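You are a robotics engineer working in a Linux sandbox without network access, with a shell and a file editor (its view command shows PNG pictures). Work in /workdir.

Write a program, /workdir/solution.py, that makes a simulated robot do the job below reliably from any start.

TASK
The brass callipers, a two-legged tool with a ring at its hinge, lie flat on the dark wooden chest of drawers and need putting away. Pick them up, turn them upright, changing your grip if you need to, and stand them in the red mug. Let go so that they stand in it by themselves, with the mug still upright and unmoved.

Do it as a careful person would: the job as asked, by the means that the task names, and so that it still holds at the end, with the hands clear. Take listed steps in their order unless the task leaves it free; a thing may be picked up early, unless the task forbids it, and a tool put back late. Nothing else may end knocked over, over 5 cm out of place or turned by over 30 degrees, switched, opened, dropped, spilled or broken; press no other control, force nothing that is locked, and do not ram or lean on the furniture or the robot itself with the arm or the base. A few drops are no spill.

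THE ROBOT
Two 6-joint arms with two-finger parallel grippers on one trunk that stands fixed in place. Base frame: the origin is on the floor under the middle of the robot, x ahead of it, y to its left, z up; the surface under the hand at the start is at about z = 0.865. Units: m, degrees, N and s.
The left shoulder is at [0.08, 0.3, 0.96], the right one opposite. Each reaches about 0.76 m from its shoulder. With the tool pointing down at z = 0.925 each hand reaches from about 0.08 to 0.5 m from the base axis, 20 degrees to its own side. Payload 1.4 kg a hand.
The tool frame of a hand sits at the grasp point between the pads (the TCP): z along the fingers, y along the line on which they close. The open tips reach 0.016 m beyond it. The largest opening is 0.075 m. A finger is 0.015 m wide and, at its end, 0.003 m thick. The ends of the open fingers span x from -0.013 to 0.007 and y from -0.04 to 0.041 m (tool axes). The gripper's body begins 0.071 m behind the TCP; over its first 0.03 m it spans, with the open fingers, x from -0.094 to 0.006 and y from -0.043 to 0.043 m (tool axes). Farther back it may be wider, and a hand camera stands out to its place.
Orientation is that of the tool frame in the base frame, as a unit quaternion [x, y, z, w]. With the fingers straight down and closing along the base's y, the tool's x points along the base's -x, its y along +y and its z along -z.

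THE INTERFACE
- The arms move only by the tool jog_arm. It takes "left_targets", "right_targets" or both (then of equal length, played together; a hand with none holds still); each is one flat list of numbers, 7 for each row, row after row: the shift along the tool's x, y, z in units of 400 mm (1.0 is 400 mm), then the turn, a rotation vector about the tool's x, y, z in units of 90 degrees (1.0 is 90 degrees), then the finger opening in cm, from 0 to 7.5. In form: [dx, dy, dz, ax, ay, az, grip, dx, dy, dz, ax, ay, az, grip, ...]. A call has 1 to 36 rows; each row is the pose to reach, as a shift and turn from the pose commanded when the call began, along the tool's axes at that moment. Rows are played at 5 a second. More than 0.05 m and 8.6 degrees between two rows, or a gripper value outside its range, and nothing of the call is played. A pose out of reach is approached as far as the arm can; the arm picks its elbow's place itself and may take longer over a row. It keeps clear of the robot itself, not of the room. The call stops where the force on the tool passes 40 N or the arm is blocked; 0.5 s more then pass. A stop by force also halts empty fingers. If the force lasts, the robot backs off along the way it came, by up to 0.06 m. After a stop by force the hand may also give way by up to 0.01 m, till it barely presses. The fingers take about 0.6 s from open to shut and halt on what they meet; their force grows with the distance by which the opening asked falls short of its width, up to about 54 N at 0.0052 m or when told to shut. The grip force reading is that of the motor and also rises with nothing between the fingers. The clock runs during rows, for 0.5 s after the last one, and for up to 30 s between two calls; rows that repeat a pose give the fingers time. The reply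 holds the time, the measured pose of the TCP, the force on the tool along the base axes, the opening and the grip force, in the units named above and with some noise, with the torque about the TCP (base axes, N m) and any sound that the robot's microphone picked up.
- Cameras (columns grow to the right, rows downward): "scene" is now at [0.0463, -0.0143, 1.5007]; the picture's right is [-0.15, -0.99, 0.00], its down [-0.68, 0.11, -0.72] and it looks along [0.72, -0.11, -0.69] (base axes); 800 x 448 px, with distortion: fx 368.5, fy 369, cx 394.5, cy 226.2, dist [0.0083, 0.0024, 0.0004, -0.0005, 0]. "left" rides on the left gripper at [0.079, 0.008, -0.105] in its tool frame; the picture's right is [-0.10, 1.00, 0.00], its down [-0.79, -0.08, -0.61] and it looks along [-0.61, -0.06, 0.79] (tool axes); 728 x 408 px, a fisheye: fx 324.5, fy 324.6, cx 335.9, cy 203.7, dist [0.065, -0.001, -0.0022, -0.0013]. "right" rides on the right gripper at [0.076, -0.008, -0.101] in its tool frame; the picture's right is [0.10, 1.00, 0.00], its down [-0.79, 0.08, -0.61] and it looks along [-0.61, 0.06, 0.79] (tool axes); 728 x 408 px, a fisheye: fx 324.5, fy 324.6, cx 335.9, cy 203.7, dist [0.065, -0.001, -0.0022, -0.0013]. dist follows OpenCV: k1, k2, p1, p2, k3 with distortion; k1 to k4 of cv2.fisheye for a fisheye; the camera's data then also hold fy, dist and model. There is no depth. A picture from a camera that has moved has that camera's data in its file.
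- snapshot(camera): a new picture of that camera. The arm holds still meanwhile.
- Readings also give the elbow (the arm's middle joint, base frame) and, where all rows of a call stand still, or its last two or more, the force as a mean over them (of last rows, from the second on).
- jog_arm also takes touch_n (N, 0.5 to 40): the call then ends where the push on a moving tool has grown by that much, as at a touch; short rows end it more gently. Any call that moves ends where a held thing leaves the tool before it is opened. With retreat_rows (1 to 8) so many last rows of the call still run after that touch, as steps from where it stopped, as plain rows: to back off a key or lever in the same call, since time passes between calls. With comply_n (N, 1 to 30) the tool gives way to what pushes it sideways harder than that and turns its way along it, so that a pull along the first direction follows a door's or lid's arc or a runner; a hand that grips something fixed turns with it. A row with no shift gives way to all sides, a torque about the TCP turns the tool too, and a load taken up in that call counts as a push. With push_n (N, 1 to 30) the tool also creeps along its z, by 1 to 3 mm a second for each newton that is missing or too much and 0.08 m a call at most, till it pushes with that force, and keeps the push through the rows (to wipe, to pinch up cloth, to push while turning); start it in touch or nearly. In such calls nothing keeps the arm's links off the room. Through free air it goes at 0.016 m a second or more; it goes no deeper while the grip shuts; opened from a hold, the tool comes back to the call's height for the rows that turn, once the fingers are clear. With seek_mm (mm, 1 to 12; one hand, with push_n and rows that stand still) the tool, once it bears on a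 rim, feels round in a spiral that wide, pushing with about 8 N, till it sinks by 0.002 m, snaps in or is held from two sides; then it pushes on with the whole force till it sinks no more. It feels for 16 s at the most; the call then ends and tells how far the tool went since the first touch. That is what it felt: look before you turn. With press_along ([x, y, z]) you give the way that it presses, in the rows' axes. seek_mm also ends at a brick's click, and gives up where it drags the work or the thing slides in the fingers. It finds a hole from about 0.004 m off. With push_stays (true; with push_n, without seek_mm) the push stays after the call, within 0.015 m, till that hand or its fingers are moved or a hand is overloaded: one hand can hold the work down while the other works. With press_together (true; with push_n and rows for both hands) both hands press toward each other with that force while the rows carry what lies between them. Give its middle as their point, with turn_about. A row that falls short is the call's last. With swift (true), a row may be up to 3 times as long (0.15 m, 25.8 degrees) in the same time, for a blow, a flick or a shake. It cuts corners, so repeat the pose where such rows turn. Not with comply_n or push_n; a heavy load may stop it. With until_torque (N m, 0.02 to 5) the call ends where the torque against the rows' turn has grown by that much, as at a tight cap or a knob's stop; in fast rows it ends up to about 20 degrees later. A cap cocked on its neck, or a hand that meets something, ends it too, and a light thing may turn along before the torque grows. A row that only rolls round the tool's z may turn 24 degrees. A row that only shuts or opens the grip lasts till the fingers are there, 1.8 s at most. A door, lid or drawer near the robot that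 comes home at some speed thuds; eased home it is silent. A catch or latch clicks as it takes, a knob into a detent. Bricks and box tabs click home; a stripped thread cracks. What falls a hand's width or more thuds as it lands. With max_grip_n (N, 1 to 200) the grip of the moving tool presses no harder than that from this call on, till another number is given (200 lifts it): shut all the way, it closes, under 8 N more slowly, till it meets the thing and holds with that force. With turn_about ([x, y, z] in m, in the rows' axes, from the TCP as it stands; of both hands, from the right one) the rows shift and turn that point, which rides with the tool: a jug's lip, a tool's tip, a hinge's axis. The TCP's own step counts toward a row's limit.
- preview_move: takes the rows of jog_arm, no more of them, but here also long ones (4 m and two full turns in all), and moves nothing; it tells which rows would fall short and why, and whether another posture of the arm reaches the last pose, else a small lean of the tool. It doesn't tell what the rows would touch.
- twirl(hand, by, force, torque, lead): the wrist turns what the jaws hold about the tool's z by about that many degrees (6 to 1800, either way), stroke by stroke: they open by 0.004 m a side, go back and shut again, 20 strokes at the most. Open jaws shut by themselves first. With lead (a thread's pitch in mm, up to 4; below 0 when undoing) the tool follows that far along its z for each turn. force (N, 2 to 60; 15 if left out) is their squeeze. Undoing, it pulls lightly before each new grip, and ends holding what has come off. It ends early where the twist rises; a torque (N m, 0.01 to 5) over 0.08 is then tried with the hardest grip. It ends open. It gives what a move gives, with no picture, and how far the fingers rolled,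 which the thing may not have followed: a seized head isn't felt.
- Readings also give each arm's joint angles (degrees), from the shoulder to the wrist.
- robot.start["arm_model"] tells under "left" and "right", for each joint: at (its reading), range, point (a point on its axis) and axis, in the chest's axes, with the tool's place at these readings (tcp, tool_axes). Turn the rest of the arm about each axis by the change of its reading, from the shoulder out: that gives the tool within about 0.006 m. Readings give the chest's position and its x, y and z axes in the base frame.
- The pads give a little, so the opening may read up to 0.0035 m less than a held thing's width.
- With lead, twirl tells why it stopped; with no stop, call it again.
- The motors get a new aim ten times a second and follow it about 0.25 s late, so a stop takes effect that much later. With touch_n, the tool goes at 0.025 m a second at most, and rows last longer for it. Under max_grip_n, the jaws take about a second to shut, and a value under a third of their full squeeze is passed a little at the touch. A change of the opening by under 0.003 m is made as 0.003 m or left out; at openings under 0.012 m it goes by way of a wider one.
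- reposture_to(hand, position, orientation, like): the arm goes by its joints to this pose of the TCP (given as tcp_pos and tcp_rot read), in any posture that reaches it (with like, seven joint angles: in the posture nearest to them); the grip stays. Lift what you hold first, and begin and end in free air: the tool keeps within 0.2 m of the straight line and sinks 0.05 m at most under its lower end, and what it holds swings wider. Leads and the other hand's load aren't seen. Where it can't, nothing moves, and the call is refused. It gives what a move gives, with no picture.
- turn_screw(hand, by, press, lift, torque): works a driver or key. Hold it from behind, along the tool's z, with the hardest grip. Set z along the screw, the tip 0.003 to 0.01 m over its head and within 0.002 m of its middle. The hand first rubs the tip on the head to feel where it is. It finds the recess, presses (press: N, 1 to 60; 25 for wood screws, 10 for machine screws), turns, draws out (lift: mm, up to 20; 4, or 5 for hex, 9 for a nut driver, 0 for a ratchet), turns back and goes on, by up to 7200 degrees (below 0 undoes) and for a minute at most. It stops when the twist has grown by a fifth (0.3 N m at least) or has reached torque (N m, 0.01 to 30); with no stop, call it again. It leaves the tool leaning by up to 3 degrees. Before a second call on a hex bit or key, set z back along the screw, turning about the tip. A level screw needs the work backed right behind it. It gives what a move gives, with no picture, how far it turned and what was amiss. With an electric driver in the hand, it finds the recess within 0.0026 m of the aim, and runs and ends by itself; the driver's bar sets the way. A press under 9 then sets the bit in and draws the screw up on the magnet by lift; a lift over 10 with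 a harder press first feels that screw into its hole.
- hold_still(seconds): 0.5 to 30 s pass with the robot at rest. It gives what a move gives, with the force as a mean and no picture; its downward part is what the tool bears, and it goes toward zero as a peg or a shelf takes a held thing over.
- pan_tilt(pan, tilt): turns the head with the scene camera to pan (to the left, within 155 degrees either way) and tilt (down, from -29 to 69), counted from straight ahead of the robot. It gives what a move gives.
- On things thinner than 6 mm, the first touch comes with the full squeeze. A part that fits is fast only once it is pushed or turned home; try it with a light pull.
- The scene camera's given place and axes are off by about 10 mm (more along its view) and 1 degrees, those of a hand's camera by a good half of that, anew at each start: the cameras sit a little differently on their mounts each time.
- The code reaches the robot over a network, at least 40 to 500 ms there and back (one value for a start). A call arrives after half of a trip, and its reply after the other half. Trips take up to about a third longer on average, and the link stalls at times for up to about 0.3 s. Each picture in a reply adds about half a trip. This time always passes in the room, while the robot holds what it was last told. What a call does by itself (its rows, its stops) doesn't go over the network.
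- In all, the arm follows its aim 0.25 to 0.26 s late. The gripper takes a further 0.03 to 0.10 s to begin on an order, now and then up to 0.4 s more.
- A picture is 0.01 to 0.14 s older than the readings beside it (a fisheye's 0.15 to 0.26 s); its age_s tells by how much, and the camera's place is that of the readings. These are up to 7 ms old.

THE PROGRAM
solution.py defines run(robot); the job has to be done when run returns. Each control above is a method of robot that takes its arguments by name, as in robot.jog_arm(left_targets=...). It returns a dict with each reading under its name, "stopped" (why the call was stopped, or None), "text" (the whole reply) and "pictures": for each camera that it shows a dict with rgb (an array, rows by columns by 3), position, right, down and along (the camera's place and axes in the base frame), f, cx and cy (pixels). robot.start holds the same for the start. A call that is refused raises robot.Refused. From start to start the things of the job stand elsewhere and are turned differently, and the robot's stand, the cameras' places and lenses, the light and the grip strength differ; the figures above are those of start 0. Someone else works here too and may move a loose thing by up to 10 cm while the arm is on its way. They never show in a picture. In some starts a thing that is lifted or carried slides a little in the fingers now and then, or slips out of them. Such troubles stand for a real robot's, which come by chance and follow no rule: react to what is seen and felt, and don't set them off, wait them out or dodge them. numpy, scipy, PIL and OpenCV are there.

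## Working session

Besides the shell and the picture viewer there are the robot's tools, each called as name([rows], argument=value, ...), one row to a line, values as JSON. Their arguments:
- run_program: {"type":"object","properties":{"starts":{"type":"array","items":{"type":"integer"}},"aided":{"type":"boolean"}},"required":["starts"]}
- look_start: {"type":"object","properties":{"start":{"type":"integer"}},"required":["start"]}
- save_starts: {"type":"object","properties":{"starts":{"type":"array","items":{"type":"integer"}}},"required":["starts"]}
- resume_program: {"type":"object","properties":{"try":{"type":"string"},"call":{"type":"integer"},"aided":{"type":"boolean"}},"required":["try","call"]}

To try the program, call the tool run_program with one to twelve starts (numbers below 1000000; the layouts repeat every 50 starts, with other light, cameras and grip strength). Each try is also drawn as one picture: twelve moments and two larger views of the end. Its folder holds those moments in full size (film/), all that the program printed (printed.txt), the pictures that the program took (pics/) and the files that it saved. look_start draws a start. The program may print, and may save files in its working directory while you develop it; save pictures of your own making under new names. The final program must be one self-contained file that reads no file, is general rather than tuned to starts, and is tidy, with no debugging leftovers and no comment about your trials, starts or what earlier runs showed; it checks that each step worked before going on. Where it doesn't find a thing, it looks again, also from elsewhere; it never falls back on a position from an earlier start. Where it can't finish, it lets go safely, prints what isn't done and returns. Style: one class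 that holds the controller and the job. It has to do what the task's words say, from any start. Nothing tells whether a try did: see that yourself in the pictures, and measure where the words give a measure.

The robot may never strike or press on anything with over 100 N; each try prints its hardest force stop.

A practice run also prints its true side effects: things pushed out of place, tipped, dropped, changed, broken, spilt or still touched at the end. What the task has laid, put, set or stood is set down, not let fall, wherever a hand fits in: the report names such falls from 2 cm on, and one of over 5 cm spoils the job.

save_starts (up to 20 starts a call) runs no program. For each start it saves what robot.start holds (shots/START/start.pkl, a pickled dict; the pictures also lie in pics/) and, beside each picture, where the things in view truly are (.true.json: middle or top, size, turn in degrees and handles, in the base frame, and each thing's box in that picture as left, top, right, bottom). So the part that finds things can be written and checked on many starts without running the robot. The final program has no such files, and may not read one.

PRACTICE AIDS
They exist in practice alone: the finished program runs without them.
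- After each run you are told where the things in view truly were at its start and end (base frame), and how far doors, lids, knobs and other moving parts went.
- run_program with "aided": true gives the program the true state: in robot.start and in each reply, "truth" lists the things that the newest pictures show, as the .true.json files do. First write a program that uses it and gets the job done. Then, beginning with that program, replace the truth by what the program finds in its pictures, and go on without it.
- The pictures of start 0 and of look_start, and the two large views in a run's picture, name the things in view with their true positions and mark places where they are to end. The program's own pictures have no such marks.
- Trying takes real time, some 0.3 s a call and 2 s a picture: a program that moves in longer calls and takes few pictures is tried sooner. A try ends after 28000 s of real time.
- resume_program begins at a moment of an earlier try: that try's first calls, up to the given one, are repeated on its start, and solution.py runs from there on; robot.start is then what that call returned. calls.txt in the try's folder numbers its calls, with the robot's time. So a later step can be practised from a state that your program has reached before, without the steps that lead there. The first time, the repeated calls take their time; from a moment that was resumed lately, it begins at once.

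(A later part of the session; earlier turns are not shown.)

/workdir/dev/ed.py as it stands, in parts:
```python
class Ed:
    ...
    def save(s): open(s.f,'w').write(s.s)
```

run_program(starts=[30,31,32,33,34,35,36,37,38,39])

```text
start 30: the program ran to its end; ended at 227 s after 137 calls; force stops 0; side effects: none; picture: runs/034_start30/film.png
truly, at the start (base frame, m): brass map callipers middle [0.623, -0.07, 0.872], turned -90.0 degrees; red mug top [0.581, 0.089, 0.872], turned -85.0 degrees; magnifying glass middle [0.54, -0.27, 0.874], turned -90.0 degrees; wax tin middle [0.53, -0.47, 0.876], turned -90.0 degrees; plan chest paper drawer middle [0.578, -0.24, 0.754], slid to 0.0 (shut 0.0, open 0.344); book middle [0.652, 0.353, 0.9], turned -90.0 degrees; book middle [0.656, 0.382, 0.901], turned -90.0 degrees; mug middle [0.583, 0.071, 0.912], turned -85.0 degrees; book middle [0.662, 0.443, 0.911], turned -90.0 degrees; book middle [0.68, 0.413, 0.918], turned -90.0 degrees; plan chest prints drawer middle [0.578, -0.24, 0.632], slid to 0.0 (shut 0.0, open 0.344); book middle [0.657, 0.497, 0.893], turned -90.0 degrees; duster middle [0.53, -0.6, 0.88]; polishing pad middle [0.68, -0.47, 0.88]; book middle [0.685, 0.469, 0.914], turned -90.0 degrees; book middle [0.66, 0.523, 0.891], turned -90.0 degrees
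truly, at the end (base frame, m): brass map callipers middle [0.602, 0.105, 0.956], turned -52.0 degrees; red mug top [0.581, 0.089, 0.872], turned -85.0 degrees; magnifying glass middle [0.54, -0.27, 0.874], turned -90.0 degrees; wax tin middle [0.53, -0.47, 0.876], turned -90.0 degrees; duster middle [0.53, -0.6, 0.88]; book middle [0.652, 0.353, 0.9], turned -90.0 degrees; book middle [0.656, 0.382, 0.901], turned -90.0 degrees; plan chest paper drawer middle [0.578, -0.24, 0.754], slid to 0.0 (shut 0.0, open 0.344); book middle [0.662, 0.443, 0.911], turned -90.0 degrees; mug middle [0.583, 0.071, 0.912], turned -85.0 degrees; book middle [0.68, 0.413, 0.918], turned -90.0 degrees; book middle [0.657, 0.497, 0.893], turned -90.0 degrees
truly, parts that move: plan chest paper drawer slides from 0 (shut) to 344 (open) mm: 0 at the start, 0 to 0 on the way, 0 at the end; plan chest prints drawer slides from 0 (shut) to 344 (open) mm: 0 at the start, 0 to 0 on the way, 0 at the end; plan chest railways drawer slides from 0 (shut) to 344 (open) mm: 0 at the start, 0 to 0 on the way, 0 at the end; wax drawer slides from 0 (shut) to 104 (open) mm: -0 at the start, -0 to -0 on the way, -0 at the end; thread drawer slides from 0 (shut) to 104 (open) mm: 0 at the start, 0 to 0 on the way, 0 at the end; corners drawer slides from 0 (shut) to 104 (open) mm: -0 at the start, -0 to -0 on the way, -0 at the end; chalk drawer slides from 0 (shut) to 104 (open) mm: -0 at the start, -0 to -0 on the way, -0 at the end; screws drawer slides from 0 (shut) to 104 (open) mm: 0 at the start, 0 to 0 on the way, 0 at the end
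Setback: the callipers are not where they were seen
Setback: stopped in row 5 (right hand): the held thing left the tool; the commanded pose is now the measured one
The callipers stand in the mug.

start 31: the program ran to its end; ended at 139 s after 83 calls; force stops 0; side effects: none; picture: runs/034_start31/film.png
truly, at the start (base frame, m): brass map callipers middle [0.573, -0.07, 0.872], turned -90.0 degrees; red mug top [0.416, 0.081, 0.872], turned -19.0 degrees; magnifying glass middle [0.49, -0.27, 0.874], turned -90.0 degrees; wax tin middle [0.48, -0.47, 0.876], turned -90.0 degrees; plan chest paper drawer middle [0.528, -0.24, 0.754], slid to 0.0 (shut 0.0, open 0.344); book middle [0.602, 0.353, 0.9], turned -90.0 degrees; mug middle [0.433, 0.075, 0.912], turned -19.0 degrees; book middle [0.606, 0.382, 0.901], turned -90.0 degrees; book middle [0.612, 0.443, 0.911], turned -90.0 degrees; book middle [0.63, 0.413, 0.918], turned -90.0 degrees; book middle [0.607, 0.497, 0.893], turned -90.0 degrees; polishing pad middle [0.63, -0.47, 0.88]; plan chest prints drawer middle [0.528, -0.24, 0.632], slid to 0.0 (shut 0.0, open 0.344); book middle [0.635, 0.469, 0.914], turned -90.0 degrees; book middle [0.61, 0.523, 0.891], turned -90.0 degrees; duster middle [0.48, -0.6, 0.88]
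truly, at the end (base frame, m): brass map callipers middle [0.431, 0.102, 0.956], turned -35.0 degrees; red mug top [0.416, 0.081, 0.872], turned -19.0 degrees; magnifying glass middle [0.49, -0.27, 0.874], turned -90.0 degrees; wax tin middle [0.48, -0.47, 0.876], turned -90.0 degrees; mug middle [0.433, 0.075, 0.912], turned -19.0 degrees; duster middle [0.48, -0.6, 0.88]; book middle [0.602, 0.353, 0.9], turned -90.0 degrees; book middle [0.606, 0.382, 0.901], turned -90.0 degrees; book middle [0.612, 0.443, 0.911], turned -90.0 degrees; plan chest paper drawer middle [0.528, -0.24, 0.754], slid to 0.0 (shut 0.0, open 0.344); book middle [0.63, 0.413, 0.918], turned -90.0 degrees; book middle [0.607, 0.497, 0.893], turned -90.0 degrees; book middle [0.61, 0.523, 0.891], turned -90.0 degrees; book middle [0.635, 0.469, 0.914], turned -90.0 degrees; polishing pad middle [0.63, -0.47, 0.88]; book middle [0.613, 0.557, 0.901], turned -90.0 degrees
truly, parts that move: plan chest paper drawer slides from 0 (shut) to 344 (open) mm: 0 at the start, 0 to 0 on the way, 0 at the end; plan chest prints drawer slides from 0 (shut) to 344 (open) mm: 0 at the start, 0 to 0 on the way, 0 at the end; wax drawer slides from 0 (shut) to 104 (open) mm: -0 at the start, -0 to -0 on the way, -0 at the end; thread drawer slides from 0 (shut) to 104 (open) mm: 0 at the start, 0 to 0 on the way, 0 at the end; corners drawer slides from 0 (shut) to 104 (open) mm: -0 at the start, -0 to -0 on the way, -0 at the end; chalk drawer slides from 0 (shut) to 104 (open) mm: -0 at the start, -0 to -0 on the way, -0 at the end; screws drawer slides from 0 (shut) to 104 (open) mm: 0 at the start, 0 to 0 on the way, 0 at the end
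The callipers stand in the mug.

start 32: the program ran to its end; ended at 123 s after 88 calls; force stops 0; side effects: none; picture: runs/034_start32/film.png
truly, at the start (base frame, m): brass map callipers middle [0.573, -0.02, 0.872], turned -90.0 degrees; red mug top [0.459, 0.091, 0.872], turned 62.0 degrees; magnifying glass middle [0.49, -0.22, 0.874], turned -90.0 degrees; wax tin middle [0.48, -0.42, 0.876], turned -90.0 degrees; plan chest paper drawer middle [0.528, -0.19, 0.754], slid to 0.0 (shut 0.0, open 0.344); mug middle [0.467, 0.107, 0.912], turned 62.0 degrees; polishing pad middle [0.63, -0.42, 0.88]; duster middle [0.48, -0.55, 0.88]; plan chest prints drawer middle [0.528, -0.19, 0.632], slid to 0.0 (shut 0.0, open 0.344); book middle [0.602, 0.403, 0.9], turned -90.0 degrees; book middle [0.606, 0.432, 0.901], turned -90.0 degrees; book middle [0.612, 0.493, 0.911], turned -90.0 degrees; book middle [0.63, 0.463, 0.918], turned -90.0 degrees; wax drawer middle [0.726, -0.3, 1.071], slid to -0.0 (shut 0.0, open 0.104); book middle [0.607, 0.547, 0.893], turned -90.0 degrees; book middle [0.635, 0.519, 0.914], turned -90.0 degrees
truly, at the end (base frame, m): brass map callipers middle [0.479, 0.109, 0.956], turned -48.0 degrees; red mug top [0.459, 0.091, 0.872], turned 62.0 degrees; wax tin middle [0.48, -0.42, 0.876], turned -90.0 degrees; magnifying glass middle [0.49, -0.22, 0.874], turned -90.0 degrees; duster middle [0.48, -0.55, 0.88]; mug middle [0.467, 0.107, 0.912], turned 62.0 degrees; book middle [0.602, 0.403, 0.9], turned -90.0 degrees; book middle [0.606, 0.432, 0.901], turned -90.0 degrees; book middle [0.612, 0.493, 0.911], turned -90.0 degrees; polishing pad middle [0.63, -0.42, 0.88]; plan chest paper drawer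 middle [0.528, -0.19, 0.754], slid to 0.0 (shut 0.0, open 0.344); book middle [0.63, 0.463, 0.918], turned -90.0 degrees; book middle [0.607, 0.547, 0.893], turned -90.0 degrees; book middle [0.635, 0.519, 0.914], turned -90.0 degrees; book middle [0.61, 0.573, 0.891], turned -90.0 degrees
truly, parts that move: plan chest paper drawer slides from 0 (shut) to 344 (open) mm: 0 at the start, 0 to 0 on the way, 0 at the end; plan chest prints drawer slides from 0 (shut) to 344 (open) mm: 0 at the start, 0 to 0 on the way, 0 at the end; wax drawer slides from 0 (shut) to 104 (open) mm: -0 at the start, -0 to -0 on the way, -0 at the end; cord drawer slides from 0 (shut) to 104 (open) mm: -0 at the start, -0 to -0 on the way, -0 at the end; thread drawer slides from 0 (shut) to 104 (open) mm: 0 at the start, 0 to 0 on the way, 0 at the end; corners drawer slides from 0 (shut) to 104 (open) mm: -0 at the start, -0 to -0 on the way, -0 at the end; chalk drawer slides from 0 (shut) to 104 (open) mm: -0 at the start, -0 to -0 on the way, -0 at the end; plan chest railways drawer slides from 0 (shut) to 344 (open) mm: 0 at the start, 0 to 0 on the way, 0 at the end
The callipers stand in the mug.

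start 33: the program ran to its end; ended at 187 s after 86 calls; force stops 0; side effects: none; picture: runs/034_start33/film.png
truly, at the start (base frame, m): brass map callipers middle [0.573, -0.02, 0.872], turned -90.0 degrees; red mug top [0.568, 0.138, 0.872], turned 116.0 degrees; magnifying glass middle [0.49, -0.22, 0.874], turned -90.0 degrees; wax tin middle [0.48, -0.42, 0.876], turned -90.0 degrees; plan chest paper drawer middle [0.528, -0.19, 0.754], slid to 0.0 (shut 0.0, open 0.344); polishing pad middle [0.63, -0.42, 0.88]; duster middle [0.48, -0.55, 0.88]; mug middle [0.56, 0.154, 0.912], turned 116.0 degrees; plan chest prints drawer middle [0.528, -0.19, 0.632], slid to 0.0 (shut 0.0, open 0.344); book middle [0.602, 0.403, 0.9], turned -90.0 degrees; book middle [0.606, 0.432, 0.901], turned -90.0 degrees; book middle [0.612, 0.493, 0.911], turned -90.0 degrees; book middle [0.63, 0.463, 0.918], turned -90.0 degrees; wax drawer middle [0.726, -0.3, 1.071], slid to -0.0 (shut 0.0, open 0.104); book middle [0.607, 0.547, 0.893], turned -90.0 degrees; cord drawer middle [0.726, -0.431, 1.071], slid to -0.0 (shut 0.0, open 0.104)
truly, at the end (base frame, m): brass map callipers middle [0.594, 0.134, 0.956], turned -100.0 degrees; red mug top [0.568, 0.138, 0.872], turned 116.0 degrees; wax tin middle [0.48, -0.42, 0.876], turned -90.0 degrees; magnifying glass middle [0.49, -0.22, 0.874], turned -90.0 degrees; duster middle [0.48, -0.55, 0.88]; book middle [0.602, 0.403, 0.9], turned -90.0 degrees; book middle [0.606, 0.432, 0.901], turned -90.0 degrees; mug middle [0.56, 0.154, 0.912], turned 116.0 degrees; book middle [0.612, 0.493, 0.911], turned -90.0 degrees; polishing pad middle [0.63, -0.42, 0.88]; plan chest paper drawer middle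 [0.528, -0.19, 0.754], slid to 0.0 (shut 0.0, open 0.344); book middle [0.63, 0.463, 0.918], turned -90.0 degrees; book middle [0.607, 0.547, 0.893], turned -90.0 degrees; book middle [0.635, 0.519, 0.914], turned -90.0 degrees; book middle [0.61, 0.573, 0.891], turned -90.0 degrees
truly, parts that move: plan chest paper drawer slides from 0 (shut) to 344 (open) mm: 0 at the start, 0 to 0 on the way, 0 at the end; plan chest prints drawer slides from 0 (shut) to 344 (open) mm: 0 at the start, 0 to 0 on the way, 0 at the end; wax drawer slides from 0 (shut) to 104 (open) mm: -0 at the start, -0 to -0 on the way, -0 at the end; cord drawer slides from 0 (shut) to 104 (open) mm: -0 at the start, -0 to -0 on the way, -0 at the end; thread drawer slides from 0 (shut) to 104 (open) mm: 0 at the start, 0 to 0 on the way, 0 at the end; corners drawer slides from 0 (shut) to 104 (open) mm: -0 at the start, -0 to -0 on the way, -0 at the end; chalk drawer slides from 0 (shut) to 104 (open) mm: -0 at the start, -0 to -0 on the way, -0 at the end; screws drawer slides from 0 (shut) to 104 (open) mm: 0 at the start, 0 to 0 on the way, 0 at the end
The callipers stand in the mug.

start 34: the program ran to its end; ended at 352 s after 146 calls; force stops 0; side effects: none; picture: runs/034_start34/film.png
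truly, at the start (base frame, m): brass map callipers middle [0.573, -0.07, 0.872], turned -90.0 degrees; red mug top [0.411, -0.003, 0.872], turned 95.0 degrees; magnifying glass middle [0.49, -0.27, 0.874], turned -90.0 degrees; wax tin middle [0.48, -0.47, 0.876], turned -90.0 degrees; plan chest paper drawer middle [0.528, -0.24, 0.754], slid to 0.0 (shut 0.0, open 0.344); book middle [0.602, 0.353, 0.9], turned -90.0 degrees; book middle [0.606, 0.382, 0.901], turned -90.0 degrees; book middle [0.612, 0.443, 0.911], turned -90.0 degrees; book middle [0.63, 0.413, 0.918], turned -90.0 degrees; polishing pad middle [0.63, -0.47, 0.88]; book middle [0.607, 0.497, 0.893], turned -90.0 degrees; book middle [0.635, 0.469, 0.914], turned -90.0 degrees; plan chest prints drawer middle [0.528, -0.24, 0.632], slid to 0.0 (shut 0.0, open 0.344); mug middle [0.409, 0.015, 0.912], turned 95.0 degrees; duster middle [0.48, -0.6, 0.88]; book middle [0.61, 0.523, 0.891], turned -90.0 degrees
truly, at the end (base frame, m): brass map callipers middle [0.57, -0.075, 0.872], turned -86.0 degrees; red mug top [0.411, -0.003, 0.872], turned 95.0 degrees; magnifying glass middle [0.49, -0.27, 0.874], turned -90.0 degrees; wax tin middle [0.48, -0.47, 0.876], turned -90.0 degrees; duster middle [0.48, -0.6, 0.88]; book middle [0.602, 0.353, 0.9], turned -90.0 degrees; book middle [0.606, 0.382, 0.901], turned -90.0 degrees; book middle [0.612, 0.443, 0.911], turned -90.0 degrees; plan chest paper drawer middle [0.528, -0.24, 0.754], slid to 0.0 (shut 0.0, open 0.344); book middle [0.63, 0.413, 0.918], turned -90.0 degrees; book middle [0.607, 0.497, 0.893], turned -90.0 degrees; mug middle [0.409, 0.015, 0.912], turned 95.0 degrees; polishing pad middle [0.63, -0.47, 0.88]; book middle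 [0.61, 0.523, 0.891], turned -90.0 degrees; book middle [0.635, 0.469, 0.914], turned -90.0 degrees; book middle [0.613, 0.557, 0.901], turned -90.0 degrees
truly, parts that move: plan chest paper drawer slides from 0 (shut) to 344 (open) mm: 0 at the start, 0 to 0 on the way, 0 at the end; plan chest prints drawer slides from 0 (shut) to 344 (open) mm: 0 at the start, 0 to 0 on the way, 0 at the end; wax drawer slides from 0 (shut) to 104 (open) mm: -0 at the start, -0 to -0 on the way, -0 at the end; thread drawer slides from 0 (shut) to 104 (open) mm: 0 at the start, 0 to 0 on the way, 0 at the end; corners drawer slides from 0 (shut) to 104 (open) mm: -0 at the start, -0 to -0 on the way, -0 at the end
Setback: the callipers are not where they were seen
Setback: the callipers are not where they were seen
Setback: the callipers are not where they were seen
Setback: no way to bring the callipers within reach
Setback: the callipers are not where they were seen
Setback: the callipers are not where they were seen
Setback: the callipers are not where they were seen
Setback: the callipers are not where they were seen
Setback: the callipers are not where they were seen
Setback: the callipers are not where they were seen
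Setback: the callipers are not where they were seen
Setback: the callipers are not where they were seen
Setback: the callipers are not where they were seen
Setback: the callipers are not where they were seen
Setback: the callipers are not where they were seen
Setback: the callipers are not where they were seen
Setback: the callipers are not where they were seen
Setback: the callipers are not where they were seen
Setback: the callipers are not where they were seen
Setback: the callipers are not where they were seen
Setback: the callipers are not where they were seen
Setback: the callipers are not where they were seen
Setback: the callipers are not where they were seen
Setback: the callipers are not where they were seen
Not done: the callipers were not seen standing in the mug.

start 35: the program ran to its end; ended at 129 s after 86 calls; force stops 0; side effects: none; picture: runs/034_start35/film.png
truly, at the start (base frame, m): brass map callipers middle [0.623, -0.07, 0.872], turned -90.0 degrees; red mug top [0.506, 0.164, 0.872], turned 77.0 degrees; magnifying glass middle [0.54, -0.27, 0.874], turned -90.0 degrees; mug middle [0.51, 0.181, 0.912], turned 77.0 degrees; wax tin middle [0.53, -0.47, 0.876], turned -90.0 degrees; plan chest paper drawer middle [0.578, -0.24, 0.754], slid to 0.0 (shut 0.0, open 0.344); book middle [0.652, 0.353, 0.9], turned -90.0 degrees; book middle [0.656, 0.382, 0.901], turned -90.0 degrees; book middle [0.662, 0.443, 0.911], turned -90.0 degrees; book middle [0.68, 0.413, 0.918], turned -90.0 degrees; plan chest prints drawer middle [0.578, -0.24, 0.632], slid to 0.0 (shut 0.0, open 0.344); duster middle [0.53, -0.6, 0.88]; polishing pad middle [0.68, -0.47, 0.88]; book middle [0.657, 0.497, 0.893], turned -90.0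 degrees; book middle [0.685, 0.469, 0.914], turned -90.0 degrees; book middle [0.66, 0.523, 0.891], turned -90.0 degrees
truly, at the end (base frame, m): brass map callipers middle [0.525, 0.183, 0.956], turned -43.0 degrees; red mug top [0.506, 0.164, 0.872], turned 77.0 degrees; magnifying glass middle [0.54, -0.27, 0.874], turned -90.0 degrees; wax tin middle [0.53, -0.47, 0.876], turned -90.0 degrees; mug middle [0.51, 0.181, 0.912], turned 77.0 degrees; duster middle [0.53, -0.6, 0.88]; book middle [0.652, 0.353, 0.9], turned -90.0 degrees; book middle [0.656, 0.382, 0.901], turned -90.0 degrees; plan chest paper drawer middle [0.578, -0.24, 0.754], slid to 0.0 (shut 0.0, open 0.344); book middle [0.662, 0.443, 0.911], turned -90.0 degrees; book middle [0.68, 0.413, 0.918], turned -90.0 degrees; book middle [0.657, 0.497, 0.893], turned -90.0 degrees
truly, parts that move: plan chest paper drawer slides from 0 (shut) to 344 (open) mm: 0 at the start, 0 to 0 on the way, 0 at the end; plan chest prints drawer slides from 0 (shut) to 344 (open) mm: 0 at the start, 0 to 0 on the way, 0 at the end; plan chest railways drawer slides from 0 (shut) to 344 (open) mm: 0 at the start, 0 to 0 on the way, 0 at the end; wax drawer slides from 0 (shut) to 104 (open) mm: -0 at the start, -0 to -0 on the way, -0 at the end; thread drawer slides from 0 (shut) to 104 (open) mm: 0 at the start, 0 to 0 on the way, 0 at the end; corners drawer slides from 0 (shut) to 104 (open) mm: -0 at the start, -0 to -0 on the way, -0 at the end; chalk drawer slides from 0 (shut) to 104 (open) mm: -0 at the start, -0 to -0 on the way, -0 at the end; screws drawer slides from 0 (shut) to 104 (open) mm: 0 at the start, 0 to 0 on the way, 0 at the end
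The callipers stand in the mug.

start 36: the program ran to its end; ended at 276 s after 113 calls; force stops 0; side effects: none; picture: runs/034_start36/film.png
truly, at the start (base frame, m): brass map callipers middle [0.573, -0.07, 0.872], turned -90.0 degrees; red mug top [0.482, 0.141, 0.872], turned 14.0 degrees; magnifying glass middle [0.49, -0.27, 0.874], turned -90.0 degrees; mug middle [0.499, 0.145, 0.912], turned 14.0 degrees; wax tin middle [0.48, -0.47, 0.876], turned -90.0 degrees; plan chest paper drawer middle [0.528, -0.24, 0.754], slid to 0.0 (shut 0.0, open 0.344); book middle [0.602, 0.353, 0.9], turned -90.0 degrees; book middle [0.606, 0.382, 0.901], turned -90.0 degrees; book middle [0.612, 0.443, 0.911], turned -90.0 degrees; book middle [0.63, 0.413, 0.918], turned -90.0 degrees; polishing pad middle [0.63, -0.47, 0.88]; book middle [0.607, 0.497, 0.893], turned -90.0 degrees; plan chest prints drawer middle [0.528, -0.24, 0.632], slid to 0.0 (shut 0.0, open 0.344); book middle [0.635, 0.469, 0.914], turned -90.0 degrees; book middle [0.61, 0.523, 0.891], turned -90.0 degrees; duster middle [0.48, -0.6, 0.88]
truly, at the end (base frame, m): brass map callipers middle [0.484, 0.167, 0.956], turned -4.0 degrees; red mug top [0.482, 0.141, 0.872], turned 14.0 degrees; magnifying glass middle [0.49, -0.27, 0.874], turned -90.0 degrees; wax tin middle [0.48, -0.47, 0.876], turned -90.0 degrees; mug middle [0.499, 0.145, 0.912], turned 14.0 degrees; duster middle [0.48, -0.6, 0.88]; book middle [0.602, 0.353, 0.9], turned -90.0 degrees; book middle [0.606, 0.382, 0.901], turned -90.0 degrees; book middle [0.612, 0.443, 0.911], turned -90.0 degrees; plan chest paper drawer middle [0.528, -0.24, 0.754], slid to 0.0 (shut 0.0, open 0.344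); book middle [0.63, 0.413, 0.918], turned -90.0 degrees; book middle [0.607, 0.497, 0.893], turned -90.0 degrees; book middle [0.61, 0.523, 0.891], turned -90.0 degrees; book middle [0.635, 0.469, 0.914], turned -90.0 degrees; polishing pad middle [0.63, -0.47, 0.88]; book middle [0.613, 0.557, 0.901], turned -90.0 degrees
truly, parts that move: plan chest paper drawer slides from 0 (shut) to 344 (open) mm: 0 at the start, 0 to 0 on the way, 0 at the end; plan chest prints drawer slides from 0 (shut) to 344 (open) mm: 0 at the start, 0 to 0 on the way, 0 at the end; wax drawer slides from 0 (shut) to 104 (open) mm: -0 at the start, -0 to -0 on the way, -0 at the end; thread drawer slides from 0 (shut) to 104 (open) mm: 0 at the start, 0 to 0 on the way, 0 at the end; corners drawer slides from 0 (shut) to 104 (open) mm: -0 at the start, -0 to -0 on the way, -0 at the end; plan chest railways drawer slides from 0 (shut) to 344 (open) mm: 0 at the start, 0 to 0 on the way, 0 at the end; chalk drawer slides from 0 (shut) to 104 (open) mm: -0 at the start, -0 to -0 on the way, -0 at the end; screws drawer slides from 0 (shut) to 104 (open) mm: 0 at the start, 0 to 0 on the way, 0 at the end
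Setback: the callipers have been moved
The callipers stand in the mug.

start 37: the program ran to its end; ended at 130 s after 90 calls; force stops 0; side effects: none; picture: runs/034_start37/film.png
truly, at the start (base frame, m): brass map callipers middle [0.623, -0.12, 0.872], turned -90.0 degrees; red mug top [0.454, -0.023, 0.872], turned 35.0 degrees; magnifying glass middle [0.54, -0.32, 0.874], turned -90.0 degrees; plan chest paper drawer middle [0.578, -0.29, 0.754], slid to 0.0 (shut 0.0, open 0.344); book middle [0.652, 0.303, 0.9], turned -90.0 degrees; wax tin middle [0.53, -0.52, 0.876], turned -90.0 degrees; book middle [0.656, 0.332, 0.901], turned -90.0 degrees; book middle [0.662, 0.393, 0.911], turned -90.0 degrees; mug middle [0.469, -0.013, 0.912], turned 35.0 degrees; book middle [0.68, 0.363, 0.918], turned -90.0 degrees; book middle [0.657, 0.447, 0.893], turned -90.0 degrees; plan chest prints drawer middle [0.578, -0.29, 0.632], slid to 0.0 (shut 0.0, open 0.344); book middle [0.685, 0.419, 0.914], turned -90.0 degrees; book middle [0.66, 0.473, 0.891], turned -90.0 degrees; book middle [0.663, 0.507, 0.901], turned -90.0 degrees; book middle [0.675, 0.491, 0.911], turned -90.0 degrees
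truly, at the end (base frame, m): brass map callipers middle [0.471, -0.002, 0.956], turned -37.0 degrees; red mug top [0.454, -0.023, 0.872], turned 35.0 degrees; magnifying glass middle [0.539, -0.32, 0.874], turned -91.0 degrees; wax tin middle [0.53, -0.52, 0.876], turned -90.0 degrees; mug middle [0.469, -0.013, 0.912], turned 35.0 degrees; plan chest paper drawer middle [0.578, -0.29, 0.754], slid to 0.0 (shut 0.0, open 0.344); book middle [0.652, 0.303, 0.9], turned -90.0 degrees; book middle [0.656, 0.332, 0.901], turned -90.0 degrees; duster middle [0.53, -0.65, 0.88]; book middle [0.662, 0.393, 0.911], turned -90.0 degrees; book middle [0.657, 0.447, 0.893], turned -90.0 degrees; book middle [0.68, 0.363, 0.918], turned -90.0 degrees; book middle [0.66, 0.473, 0.891], turned -90.0 degrees; book middle [0.685, 0.419, 0.914], turned -90.0 degrees; book middle [0.663, 0.507, 0.901], turned -90.0 degrees
truly, parts that move: plan chest paper drawer slides from 0 (shut) to 344 (open) mm: 0 at the start, 0 to 0 on the way, 0 at the end; plan chest prints drawer slides from 0 (shut) to 344 (open) mm: 0 at the start, 0 to 0 on the way, 0 at the end; plan chest railways drawer slides from 0 (shut) to 344 (open) mm: 0 at the start, 0 to 0 on the way, 0 at the end; thread drawer slides from 0 (shut) to 104 (open) mm: 0 at the start, 0 to 0 on the way, 0 at the end; wax drawer slides from 0 (shut) to 104 (open) mm: -0 at the start, -0 to -0 on the way, -0 at the end; corners drawer slides from 0 (shut) to 104 (open) mm: -0 at the start, -0 to -0 on the way, -0 at the end; screws drawer slides from 0 (shut) to 104 (open) mm: 0 at the start, 0 to 0 on the way, 0 at the end; chalk drawer slides from 0 (shut) to 104 (open) mm: -0 at the start, -0 to -0 on the way, -0 at the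 end
The callipers stand in the mug.

start 38: the program ran to its end; ended at 225 s after 107 calls; force stops 0; side effects: none; picture: runs/034_start38/film.png
truly, at the start (base frame, m): brass map callipers middle [0.623, -0.02, 0.872], turned -90.0 degrees; red mug top [0.52, 0.189, 0.872], turned -153.0 degrees; magnifying glass middle [0.54, -0.22, 0.874], turned -90.0 degrees; mug middle [0.504, 0.181, 0.912], turned -153.0 degrees; wax tin middle [0.53, -0.42, 0.876], turned -90.0 degrees; plan chest paper drawer middle [0.578, -0.19, 0.754], slid to 0.0 (shut 0.0, open 0.344); book middle [0.652, 0.403, 0.9], turned -90.0 degrees; duster middle [0.53, -0.55, 0.88]; book middle [0.656, 0.432, 0.901], turned -90.0 degrees; polishing pad middle [0.68, -0.42, 0.88]; book middle [0.68, 0.463, 0.918], turned -90.0 degrees; book middle [0.662, 0.493, 0.911], turned -90.0 degrees; plan chest prints drawer middle [0.578, -0.19, 0.632], slid to 0.0 (shut 0.0, open 0.344); book middle [0.657, 0.547, 0.893], turned -90.0 degrees; book middle [0.685, 0.519, 0.914], turned -90.0 degrees; book middle [0.66, 0.573, 0.891], turned -90.0 degrees
truly, at the end (base frame, m): brass map callipers middle [0.538, 0.17, 0.956], turned -137.0 degrees; red mug top [0.52, 0.189, 0.872], turned -153.0 degrees; wax tin middle [0.53, -0.42, 0.876], turned -90.0 degrees; mug middle [0.504, 0.181, 0.912], turned -153.0 degrees; magnifying glass middle [0.54, -0.22, 0.874], turned -90.0 degrees; duster middle [0.53, -0.55, 0.88]; book middle [0.652, 0.403, 0.9], turned -90.0 degrees; book middle [0.656, 0.432, 0.901], turned -90.0 degrees; book middle [0.662, 0.493, 0.911], turned -90.0 degrees; plan chest paper drawer middle [0.578, -0.19, 0.754], slid to 0.0 (shut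 0.0, open 0.344); book middle [0.68, 0.463, 0.918], turned -90.0 degrees
truly, parts that move: plan chest paper drawer slides from 0 (shut) to 344 (open) mm: 0 at the start, 0 to 0 on the way, 0 at the end; plan chest prints drawer slides from 0 (shut) to 344 (open) mm: 0 at the start, 0 to 0 on the way, 0 at the end; wax drawer slides from 0 (shut) to 104 (open) mm: -0 at the start, -0 to -0 on the way, -0 at the end; plan chest railways drawer slides from 0 (shut) to 344 (open) mm: 0 at the start, 0 to 0 on the way, 0 at the end; thread drawer slides from 0 (shut) to 104 (open) mm: 0 at the start, 0 to 0 on the way, 0 at the end; cord drawer slides from 0 (shut) to 104 (open) mm: -0 at the start, -0 to -0 on the way, -0 at the end; screws drawer slides from 0 (shut) to 104 (open) mm: 0 at the start, 0 to 0 on the way, 0 at the end; corners drawer slides from 0 (shut) to 104 (open) mm: -0 at the start, -0 to -0 on the way, -0 at the end
The callipers stand in the mug.

start 39: the program ran to its end; ended at 165 s after 95 calls; force stops 0; side effects: none; picture: runs/034_start39/film.png
truly, at the start (base frame, m): brass map callipers middle [0.573, -0.12, 0.872], turned -90.0 degrees; red mug top [0.402, 0.102, 0.872], turned 4.0 degrees; magnifying glass middle [0.49, -0.32, 0.874], turned -90.0 degrees; plan chest paper drawer middle [0.528, -0.29, 0.754], slid to 0.0 (shut 0.0, open 0.344); mug middle [0.42, 0.103, 0.912], turned 4.0 degrees; book middle [0.602, 0.303, 0.9], turned -90.0 degrees; book middle [0.606, 0.332, 0.901], turned -90.0 degrees; wax tin middle [0.48, -0.52, 0.876], turned -90.0 degrees; book middle [0.612, 0.393, 0.911], turned -90.0 degrees; book middle [0.63, 0.363, 0.918], turned -90.0 degrees; book middle [0.607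, 0.447, 0.893], turned -90.0 degrees; book middle [0.635, 0.419, 0.914], turned -90.0 degrees; book middle [0.61, 0.473, 0.891], turned -90.0 degrees; plan chest prints drawer middle [0.528, -0.29, 0.632], slid to 0.0 (shut 0.0, open 0.344); book middle [0.625, 0.491, 0.911], turned -90.0 degrees; book middle [0.613, 0.507, 0.901], turned -90.0 degrees
truly, at the end (base frame, m): brass map callipers middle [0.411, 0.127, 0.956], turned -17.0 degrees; red mug top [0.402, 0.102, 0.872], turned 4.0 degrees; magnifying glass middle [0.49, -0.32, 0.874], turned -90.0 degrees; wax tin middle [0.48, -0.52, 0.876], turned -90.0 degrees; mug middle [0.42, 0.103, 0.912], turned 4.0 degrees; book middle [0.602, 0.303, 0.9], turned -90.0 degrees; book middle [0.606, 0.332, 0.901], turned -90.0 degrees; plan chest paper drawer middle [0.528, -0.29, 0.754], slid to 0.0 (shut 0.0, open 0.344); book middle [0.612, 0.393, 0.911], turned -90.0 degrees; book middle [0.607, 0.447, 0.893], turned -90.0 degrees; duster middle [0.48, -0.65, 0.88]; book middle [0.63, 0.363, 0.918], turned -90.0 degrees; book middle [0.61, 0.473, 0.891], turned -90.0 degrees; book middle [0.635, 0.419, 0.914], turned -90.0 degrees; book middle [0.613, 0.507, 0.901], turned -90.0 degrees; book middle [0.625, 0.491, 0.911], turned -90.0 degrees
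truly, parts that move: plan chest paper drawer slides from 0 (shut) to 344 (open) mm: 0 at the start, 0 to 0 on the way, 0 at the end; plan chest prints drawer slides from 0 (shut) to 344 (open) mm: 0 at the start, 0 to 0 on the way, 0 at the end; thread drawer slides from 0 (shut) to 104 (open) mm: 0 at the start, 0 to 0 on the way, 0 at the end; wax drawer slides from 0 (shut) to 104 (open) mm: -0 at the start, -0 to -0 on the way, -0 at the end; corners drawer slides from 0 (shut) to 104 (open) mm: -0 at the start, -0 to -0 on the way, -0 at the end; chalk drawer slides from 0 (shut) to 104 (open) mm: -0 at the start, -0 to -0 on the way, -0 at the end
Setback: the callipers are not where they were seen
The callipers stand in the mug.
```

```bash
cd /workdir && ls runs/034_start34 runs/034_start34/pics | head -100 && cut -c1-170 runs/034_start34/calls.txt | head -70
```

```text
runs/034_start34:
calls.txt
film
film.png
pics
printed.txt
solution.py

runs/034_start34/pics:
000_left.json
000_left.png
000_right.json
000_right.png
000_scene.json
000_scene.png
007_scene.json
007_scene.png
010_scene.json
010_scene.png
011_right.json
011_right.png
013_scene.json
013_scene.png
016_scene.json
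016_scene.png
017_right.json
017_right.png
019_scene.json
019_scene.png
022_scene.json
022_scene.png
023_right.json
023_right.png
025_scene.json
025_scene.png
028_scene.json
028_scene.png
029_left.json
029_left.png
031_scene.json
031_scene.png
033_scene.json
033_scene.png
034_left.json
034_left.png
036_scene.json
036_scene.png
040_scene.json
040_scene.png
041_right.json
041_right.png
043_scene.json
043_scene.png
047_scene.json
047_scene.png
048_right.json
048_right.png
050_scene.json
050_scene.png
054_scene.json
054_scene.png
055_right.json
055_right.png
057_scene.json
057_scene.png
061_scene.json
061_scene.png
062_right.json
062_right.png
064_scene.json
064_scene.png
068_scene.json
068_scene.png
069_right.json
069_right.png
071_scene.json
071_scene.png
075_scene.json
075_scene.png
076_right.json
076_right.png
078_scene.json
078_scene.png
082_scene.json
082_scene.png
083_right.json
083_right.png
085_scene.json
085_scene.png
088_scene.json
088_scene.png
089_right.json
089_right.png
091_scene.json
091_scene.png
093_scene.json
093_scene.png
094_right.json
094_right.png
096_scene.json
1 1.7 s jog_arm
2 3.4 s jog_arm
3 5.0 s jog_arm
4 6.7 s jog_arm
5 7.9 s pan_tilt
6 8.0 s snapshot
7 21.5 s jog_arm
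8 21.6 s snapshot
9 22.0 s snapshot
10 24.8 s jog_arm
11 24.9 s snapshot
12 36.8 s jog_arm
13 36.9 s snapshot
14 37.3 s snapshot
15 40.0 s jog_arm
16 40.1 s snapshot
17 54.2 s jog_arm
18 54.3 s snapshot
19 54.7 s snapshot
20 57.4 s jog_arm
21 57.4 s snapshot
22 70.9 s jog_arm
23 71.0 s snapshot
24 71.4 s snapshot
25 74.9 s jog_arm
26 75.0 s snapshot
27 79.5 s jog_arm
28 79.6 s snapshot
29 80.0 s snapshot
30 84.2 s jog_arm
31 84.3 s snapshot
32 93.0 s jog_arm
33 94.0 s jog_arm
34 94.1 s snapshot
35 94.5 s snapshot
36 97.4 s jog_arm
37 97.5 s snapshot
38 106.6 s jog_arm
39 107.6 s jog_arm
40 107.7 s snapshot
41 108.1 s snapshot
42 111.1 s jog_arm
43 111.2 s snapshot
44 119.0 s jog_arm
45 120.0 s jog_arm
46 120.0 s snapshot
47 120.5 s snapshot
48 123.4 s jog_arm
49 123.5 s snapshot
50 134.9 s jog_arm
51 135.9 s jog_arm
52 136.0 s snapshot
53 136.5 s snapshot
54 139.4 s jog_arm
55 139.5 s snapshot
56 149.6 s jog_arm
57 150.6 s jog_arm
58 150.6 s snapshot
59 151.1 s snapshot
60 154.0 s jog_arm
61 154.1 s snapshot
62 165.2 s jog_arm
63 166.1 s jog_arm
64 166.2 s snapshot
65 166.8 s snapshot
66 169.7 s jog_arm
67 169.8 s snapshot
68 180.3 s jog_arm
69 181.3 s jog_arm
70 181.4 s snapshot
```

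View /workdir/runs/034_start34/film.png

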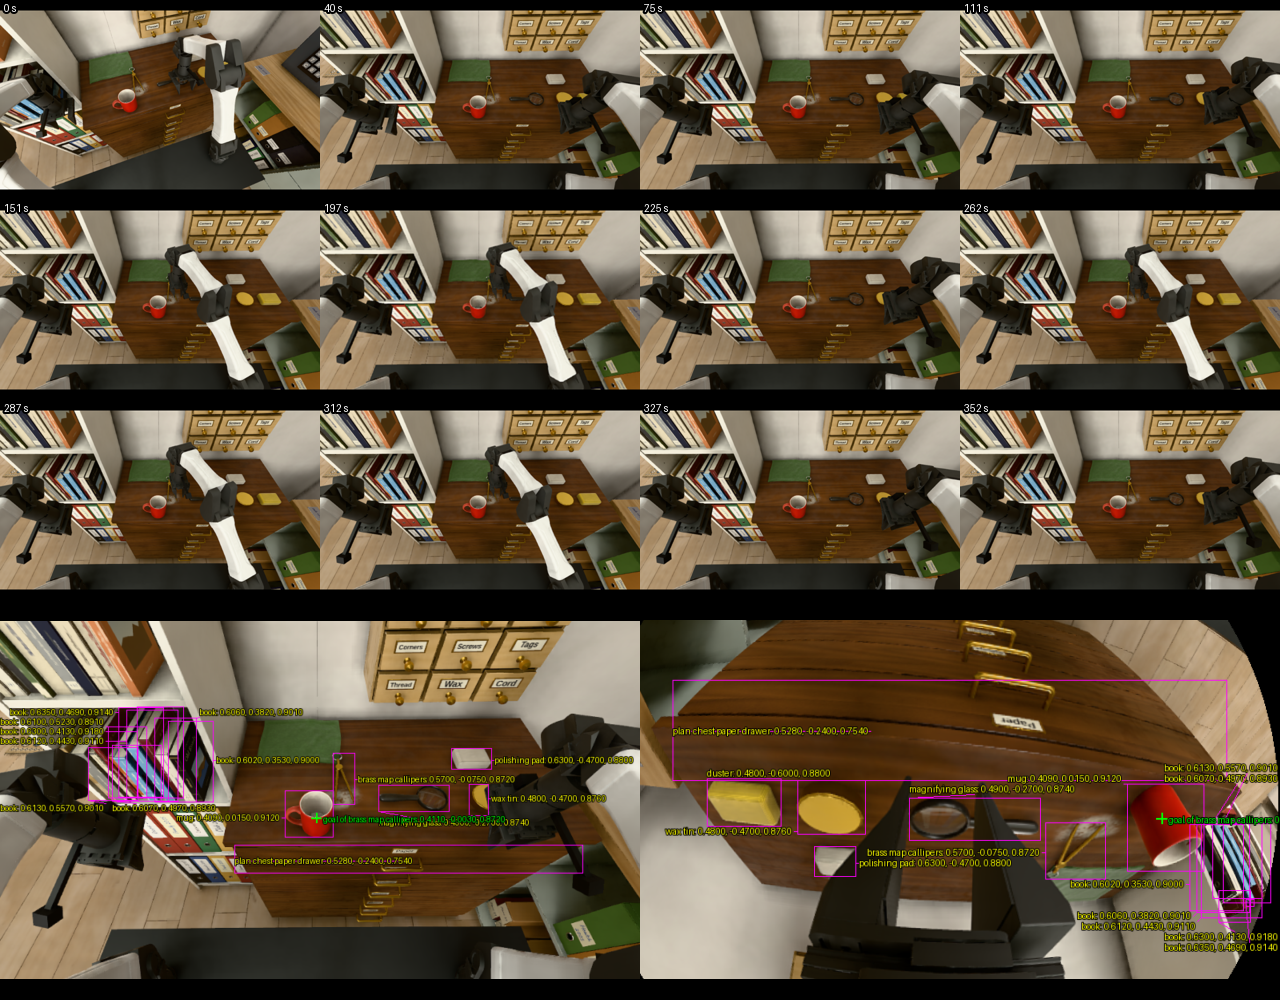

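```bash
cd /workdir && python - <<'E'
from PIL import Image
d='runs/034_start34/pics/'
names=['011_right','023_right','029_left','034_left','041_right','089_right']
W=Image.new('RGB',(728*2,408*3))
for i,n in enumerate(names):
    W.paste(Image.open(d+n+'.png').convert('RGB'),((i%2)*728,(i//2)*408))
W.save('dev/m34.png')
E
ls dev; sed -n 1,40p dev/legs_all.py
```

```text
acc.py
b_job_v1.py
brief.sh
build.sh
cam.py
cast.py
e.py
e1.py
e2.py
e3.py
e4.py
e5.py
e6.py
ed.py
ends.py
final_v11.py
final_v12.py
fits.py
handm.py
handm2.py
held_cmp.py
held_data.py
held_list.py
held_new.py
held_old.py
held_show.py
hov.py
kin.py
legs.py
legs_all.py
lib.py
lying.py
m0.png
m1.png
m2.png
m34.png
mont.py
mugs.py
own.py
own2.py
p1.py
show.sh
sim.py
sim2.sh
src
src_v10
src_v11
src_v12
src_v3
src_v4
src_v5
src_v6
src_v7
src_v8
src_v9
summ.py
survey.py
t1.py
t2.py
t3.py
t4.py
t5.py
t6.py
v1.py
v10.py
v11.py
v12.py
v13.py
v14.py
v15.py
v16.py
v17.py
v2.py
v3.py
v4.py
v5.py
v6.py
v7.py
v8.py
v9.py
z.png
z1.png
z2.png
import sys,glob,pickle,re
exec(open('/workdir/dev/src/a_head.py').read())
out=[]
for d in sorted(glob.glob('/workdir/runs/0[12]*')):
    if int(d.split('/')[-1][:3])<17: continue
    try: K=pickle.load(open(d+'/keep.pkl','rb'))
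    except Exception: continue
    log=open(d+'/log.txt').read().split('\n'); axes=None
    for tag,s in K:
        if tag=='aim': axes=s[1]
        if tag=='fit' and s[5] is not None: mug=s[5]
        if tag=='snap' and s['camera']!='scene' and axes is not None:
            i=[i for i,l in enumerate(log) if l.startswith('#%d snap'%s['n'])][0]
            if not log[i+1].startswith('mug') or log[i+2].startswith('held'): continue
            if not any(l.startswith('posts') for l in log[max(0,i-8):i]): continue
            view=view_of(s['picture']); wood=wood_colour(view); maps=colour_maps(view,wood if wood is not None else (80.,45,15))
            place=np.array(eval(re.findall(r'\[[^\]]*\]',log[i+1])[0]))
            layers=[(maps['red'],MUG_WALL),(maps['white'],MUG_RIM)]
            sc,place=search_mug(view,maps,place+np.stack(np.meshgrid(*[np.arange(-0.04,0.041,0.004)]*3),-1).reshape(-1,3))
            place,ax,sh=fit_outline(view,layers,place,np.eye(3),[0.02,0.02,0.015,4,4,0.01],(10,7,5,3,2))
            if min(sh)<0.3: continue
            view['pos']=mug+MUG_HEIGHT*UP+(view['pos']-place-MUG_HEIGHT*ax[:,2])@ax; view['rot']=ax.T@view['rot']
            mouth=mug+MUG_HEIGHT*UP; back=unit((view['pos']-mug)*[1,1,0]); aside=np.cross(UP,back)
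            band=mouth+np.arange(-0.034,0.0341,0.001)[:,None,None]*aside+np.arange(0,0.0061,0.0015)[:,None]*axes[:,0]
            r,_,b=np.moveaxis(sample(view['rgb'],project(view,band)),-1,0); prof=ndimage.gaussian_filter1d(np.median(r-b,1),0.8)/(np.median(r)+15)
            c=project(view,mouth); tile=cv2.getRectSubPix(s['picture']['rgb'],(110,110),(float(c[0]),float(c[1])))
            out.append((d.split('/')[-1],s['n'],abs(axes[:,1]@aside),prof,legs_in_mouth(view,maps,mug,axes),tile,sample(cv2.GaussianBlur(view['rgb'],(0,0),0.6),project(view,band))))
pickle.dump(out,open('/tmp/legs.pkl','wb'))
P=[np.r_[np.sort(signal.find_peaks(o[3],prominence=0.01,distance=7)[1]['prominences'])[::-1],0,0,0][:3] for o in out]
print(len(out),'pictures;',sum(not o[4] for o in out),'said no')
print('lowest second peaks',[(o[0][:3]+o[0][9:],round(o[2],2),round(p[1],2)) for p,o in sorted(zip(P,out),key=lambda t:t[0][1])[:12]])
print([(o[0],o[1]) for o in out if not o[4]])
print('highest third peaks',[(o[0][:3]+o[0][9:],round(p[2],2)) for p,o in sorted(zip(P,out),key=lambda t:-t[0][2])[:12]])
```

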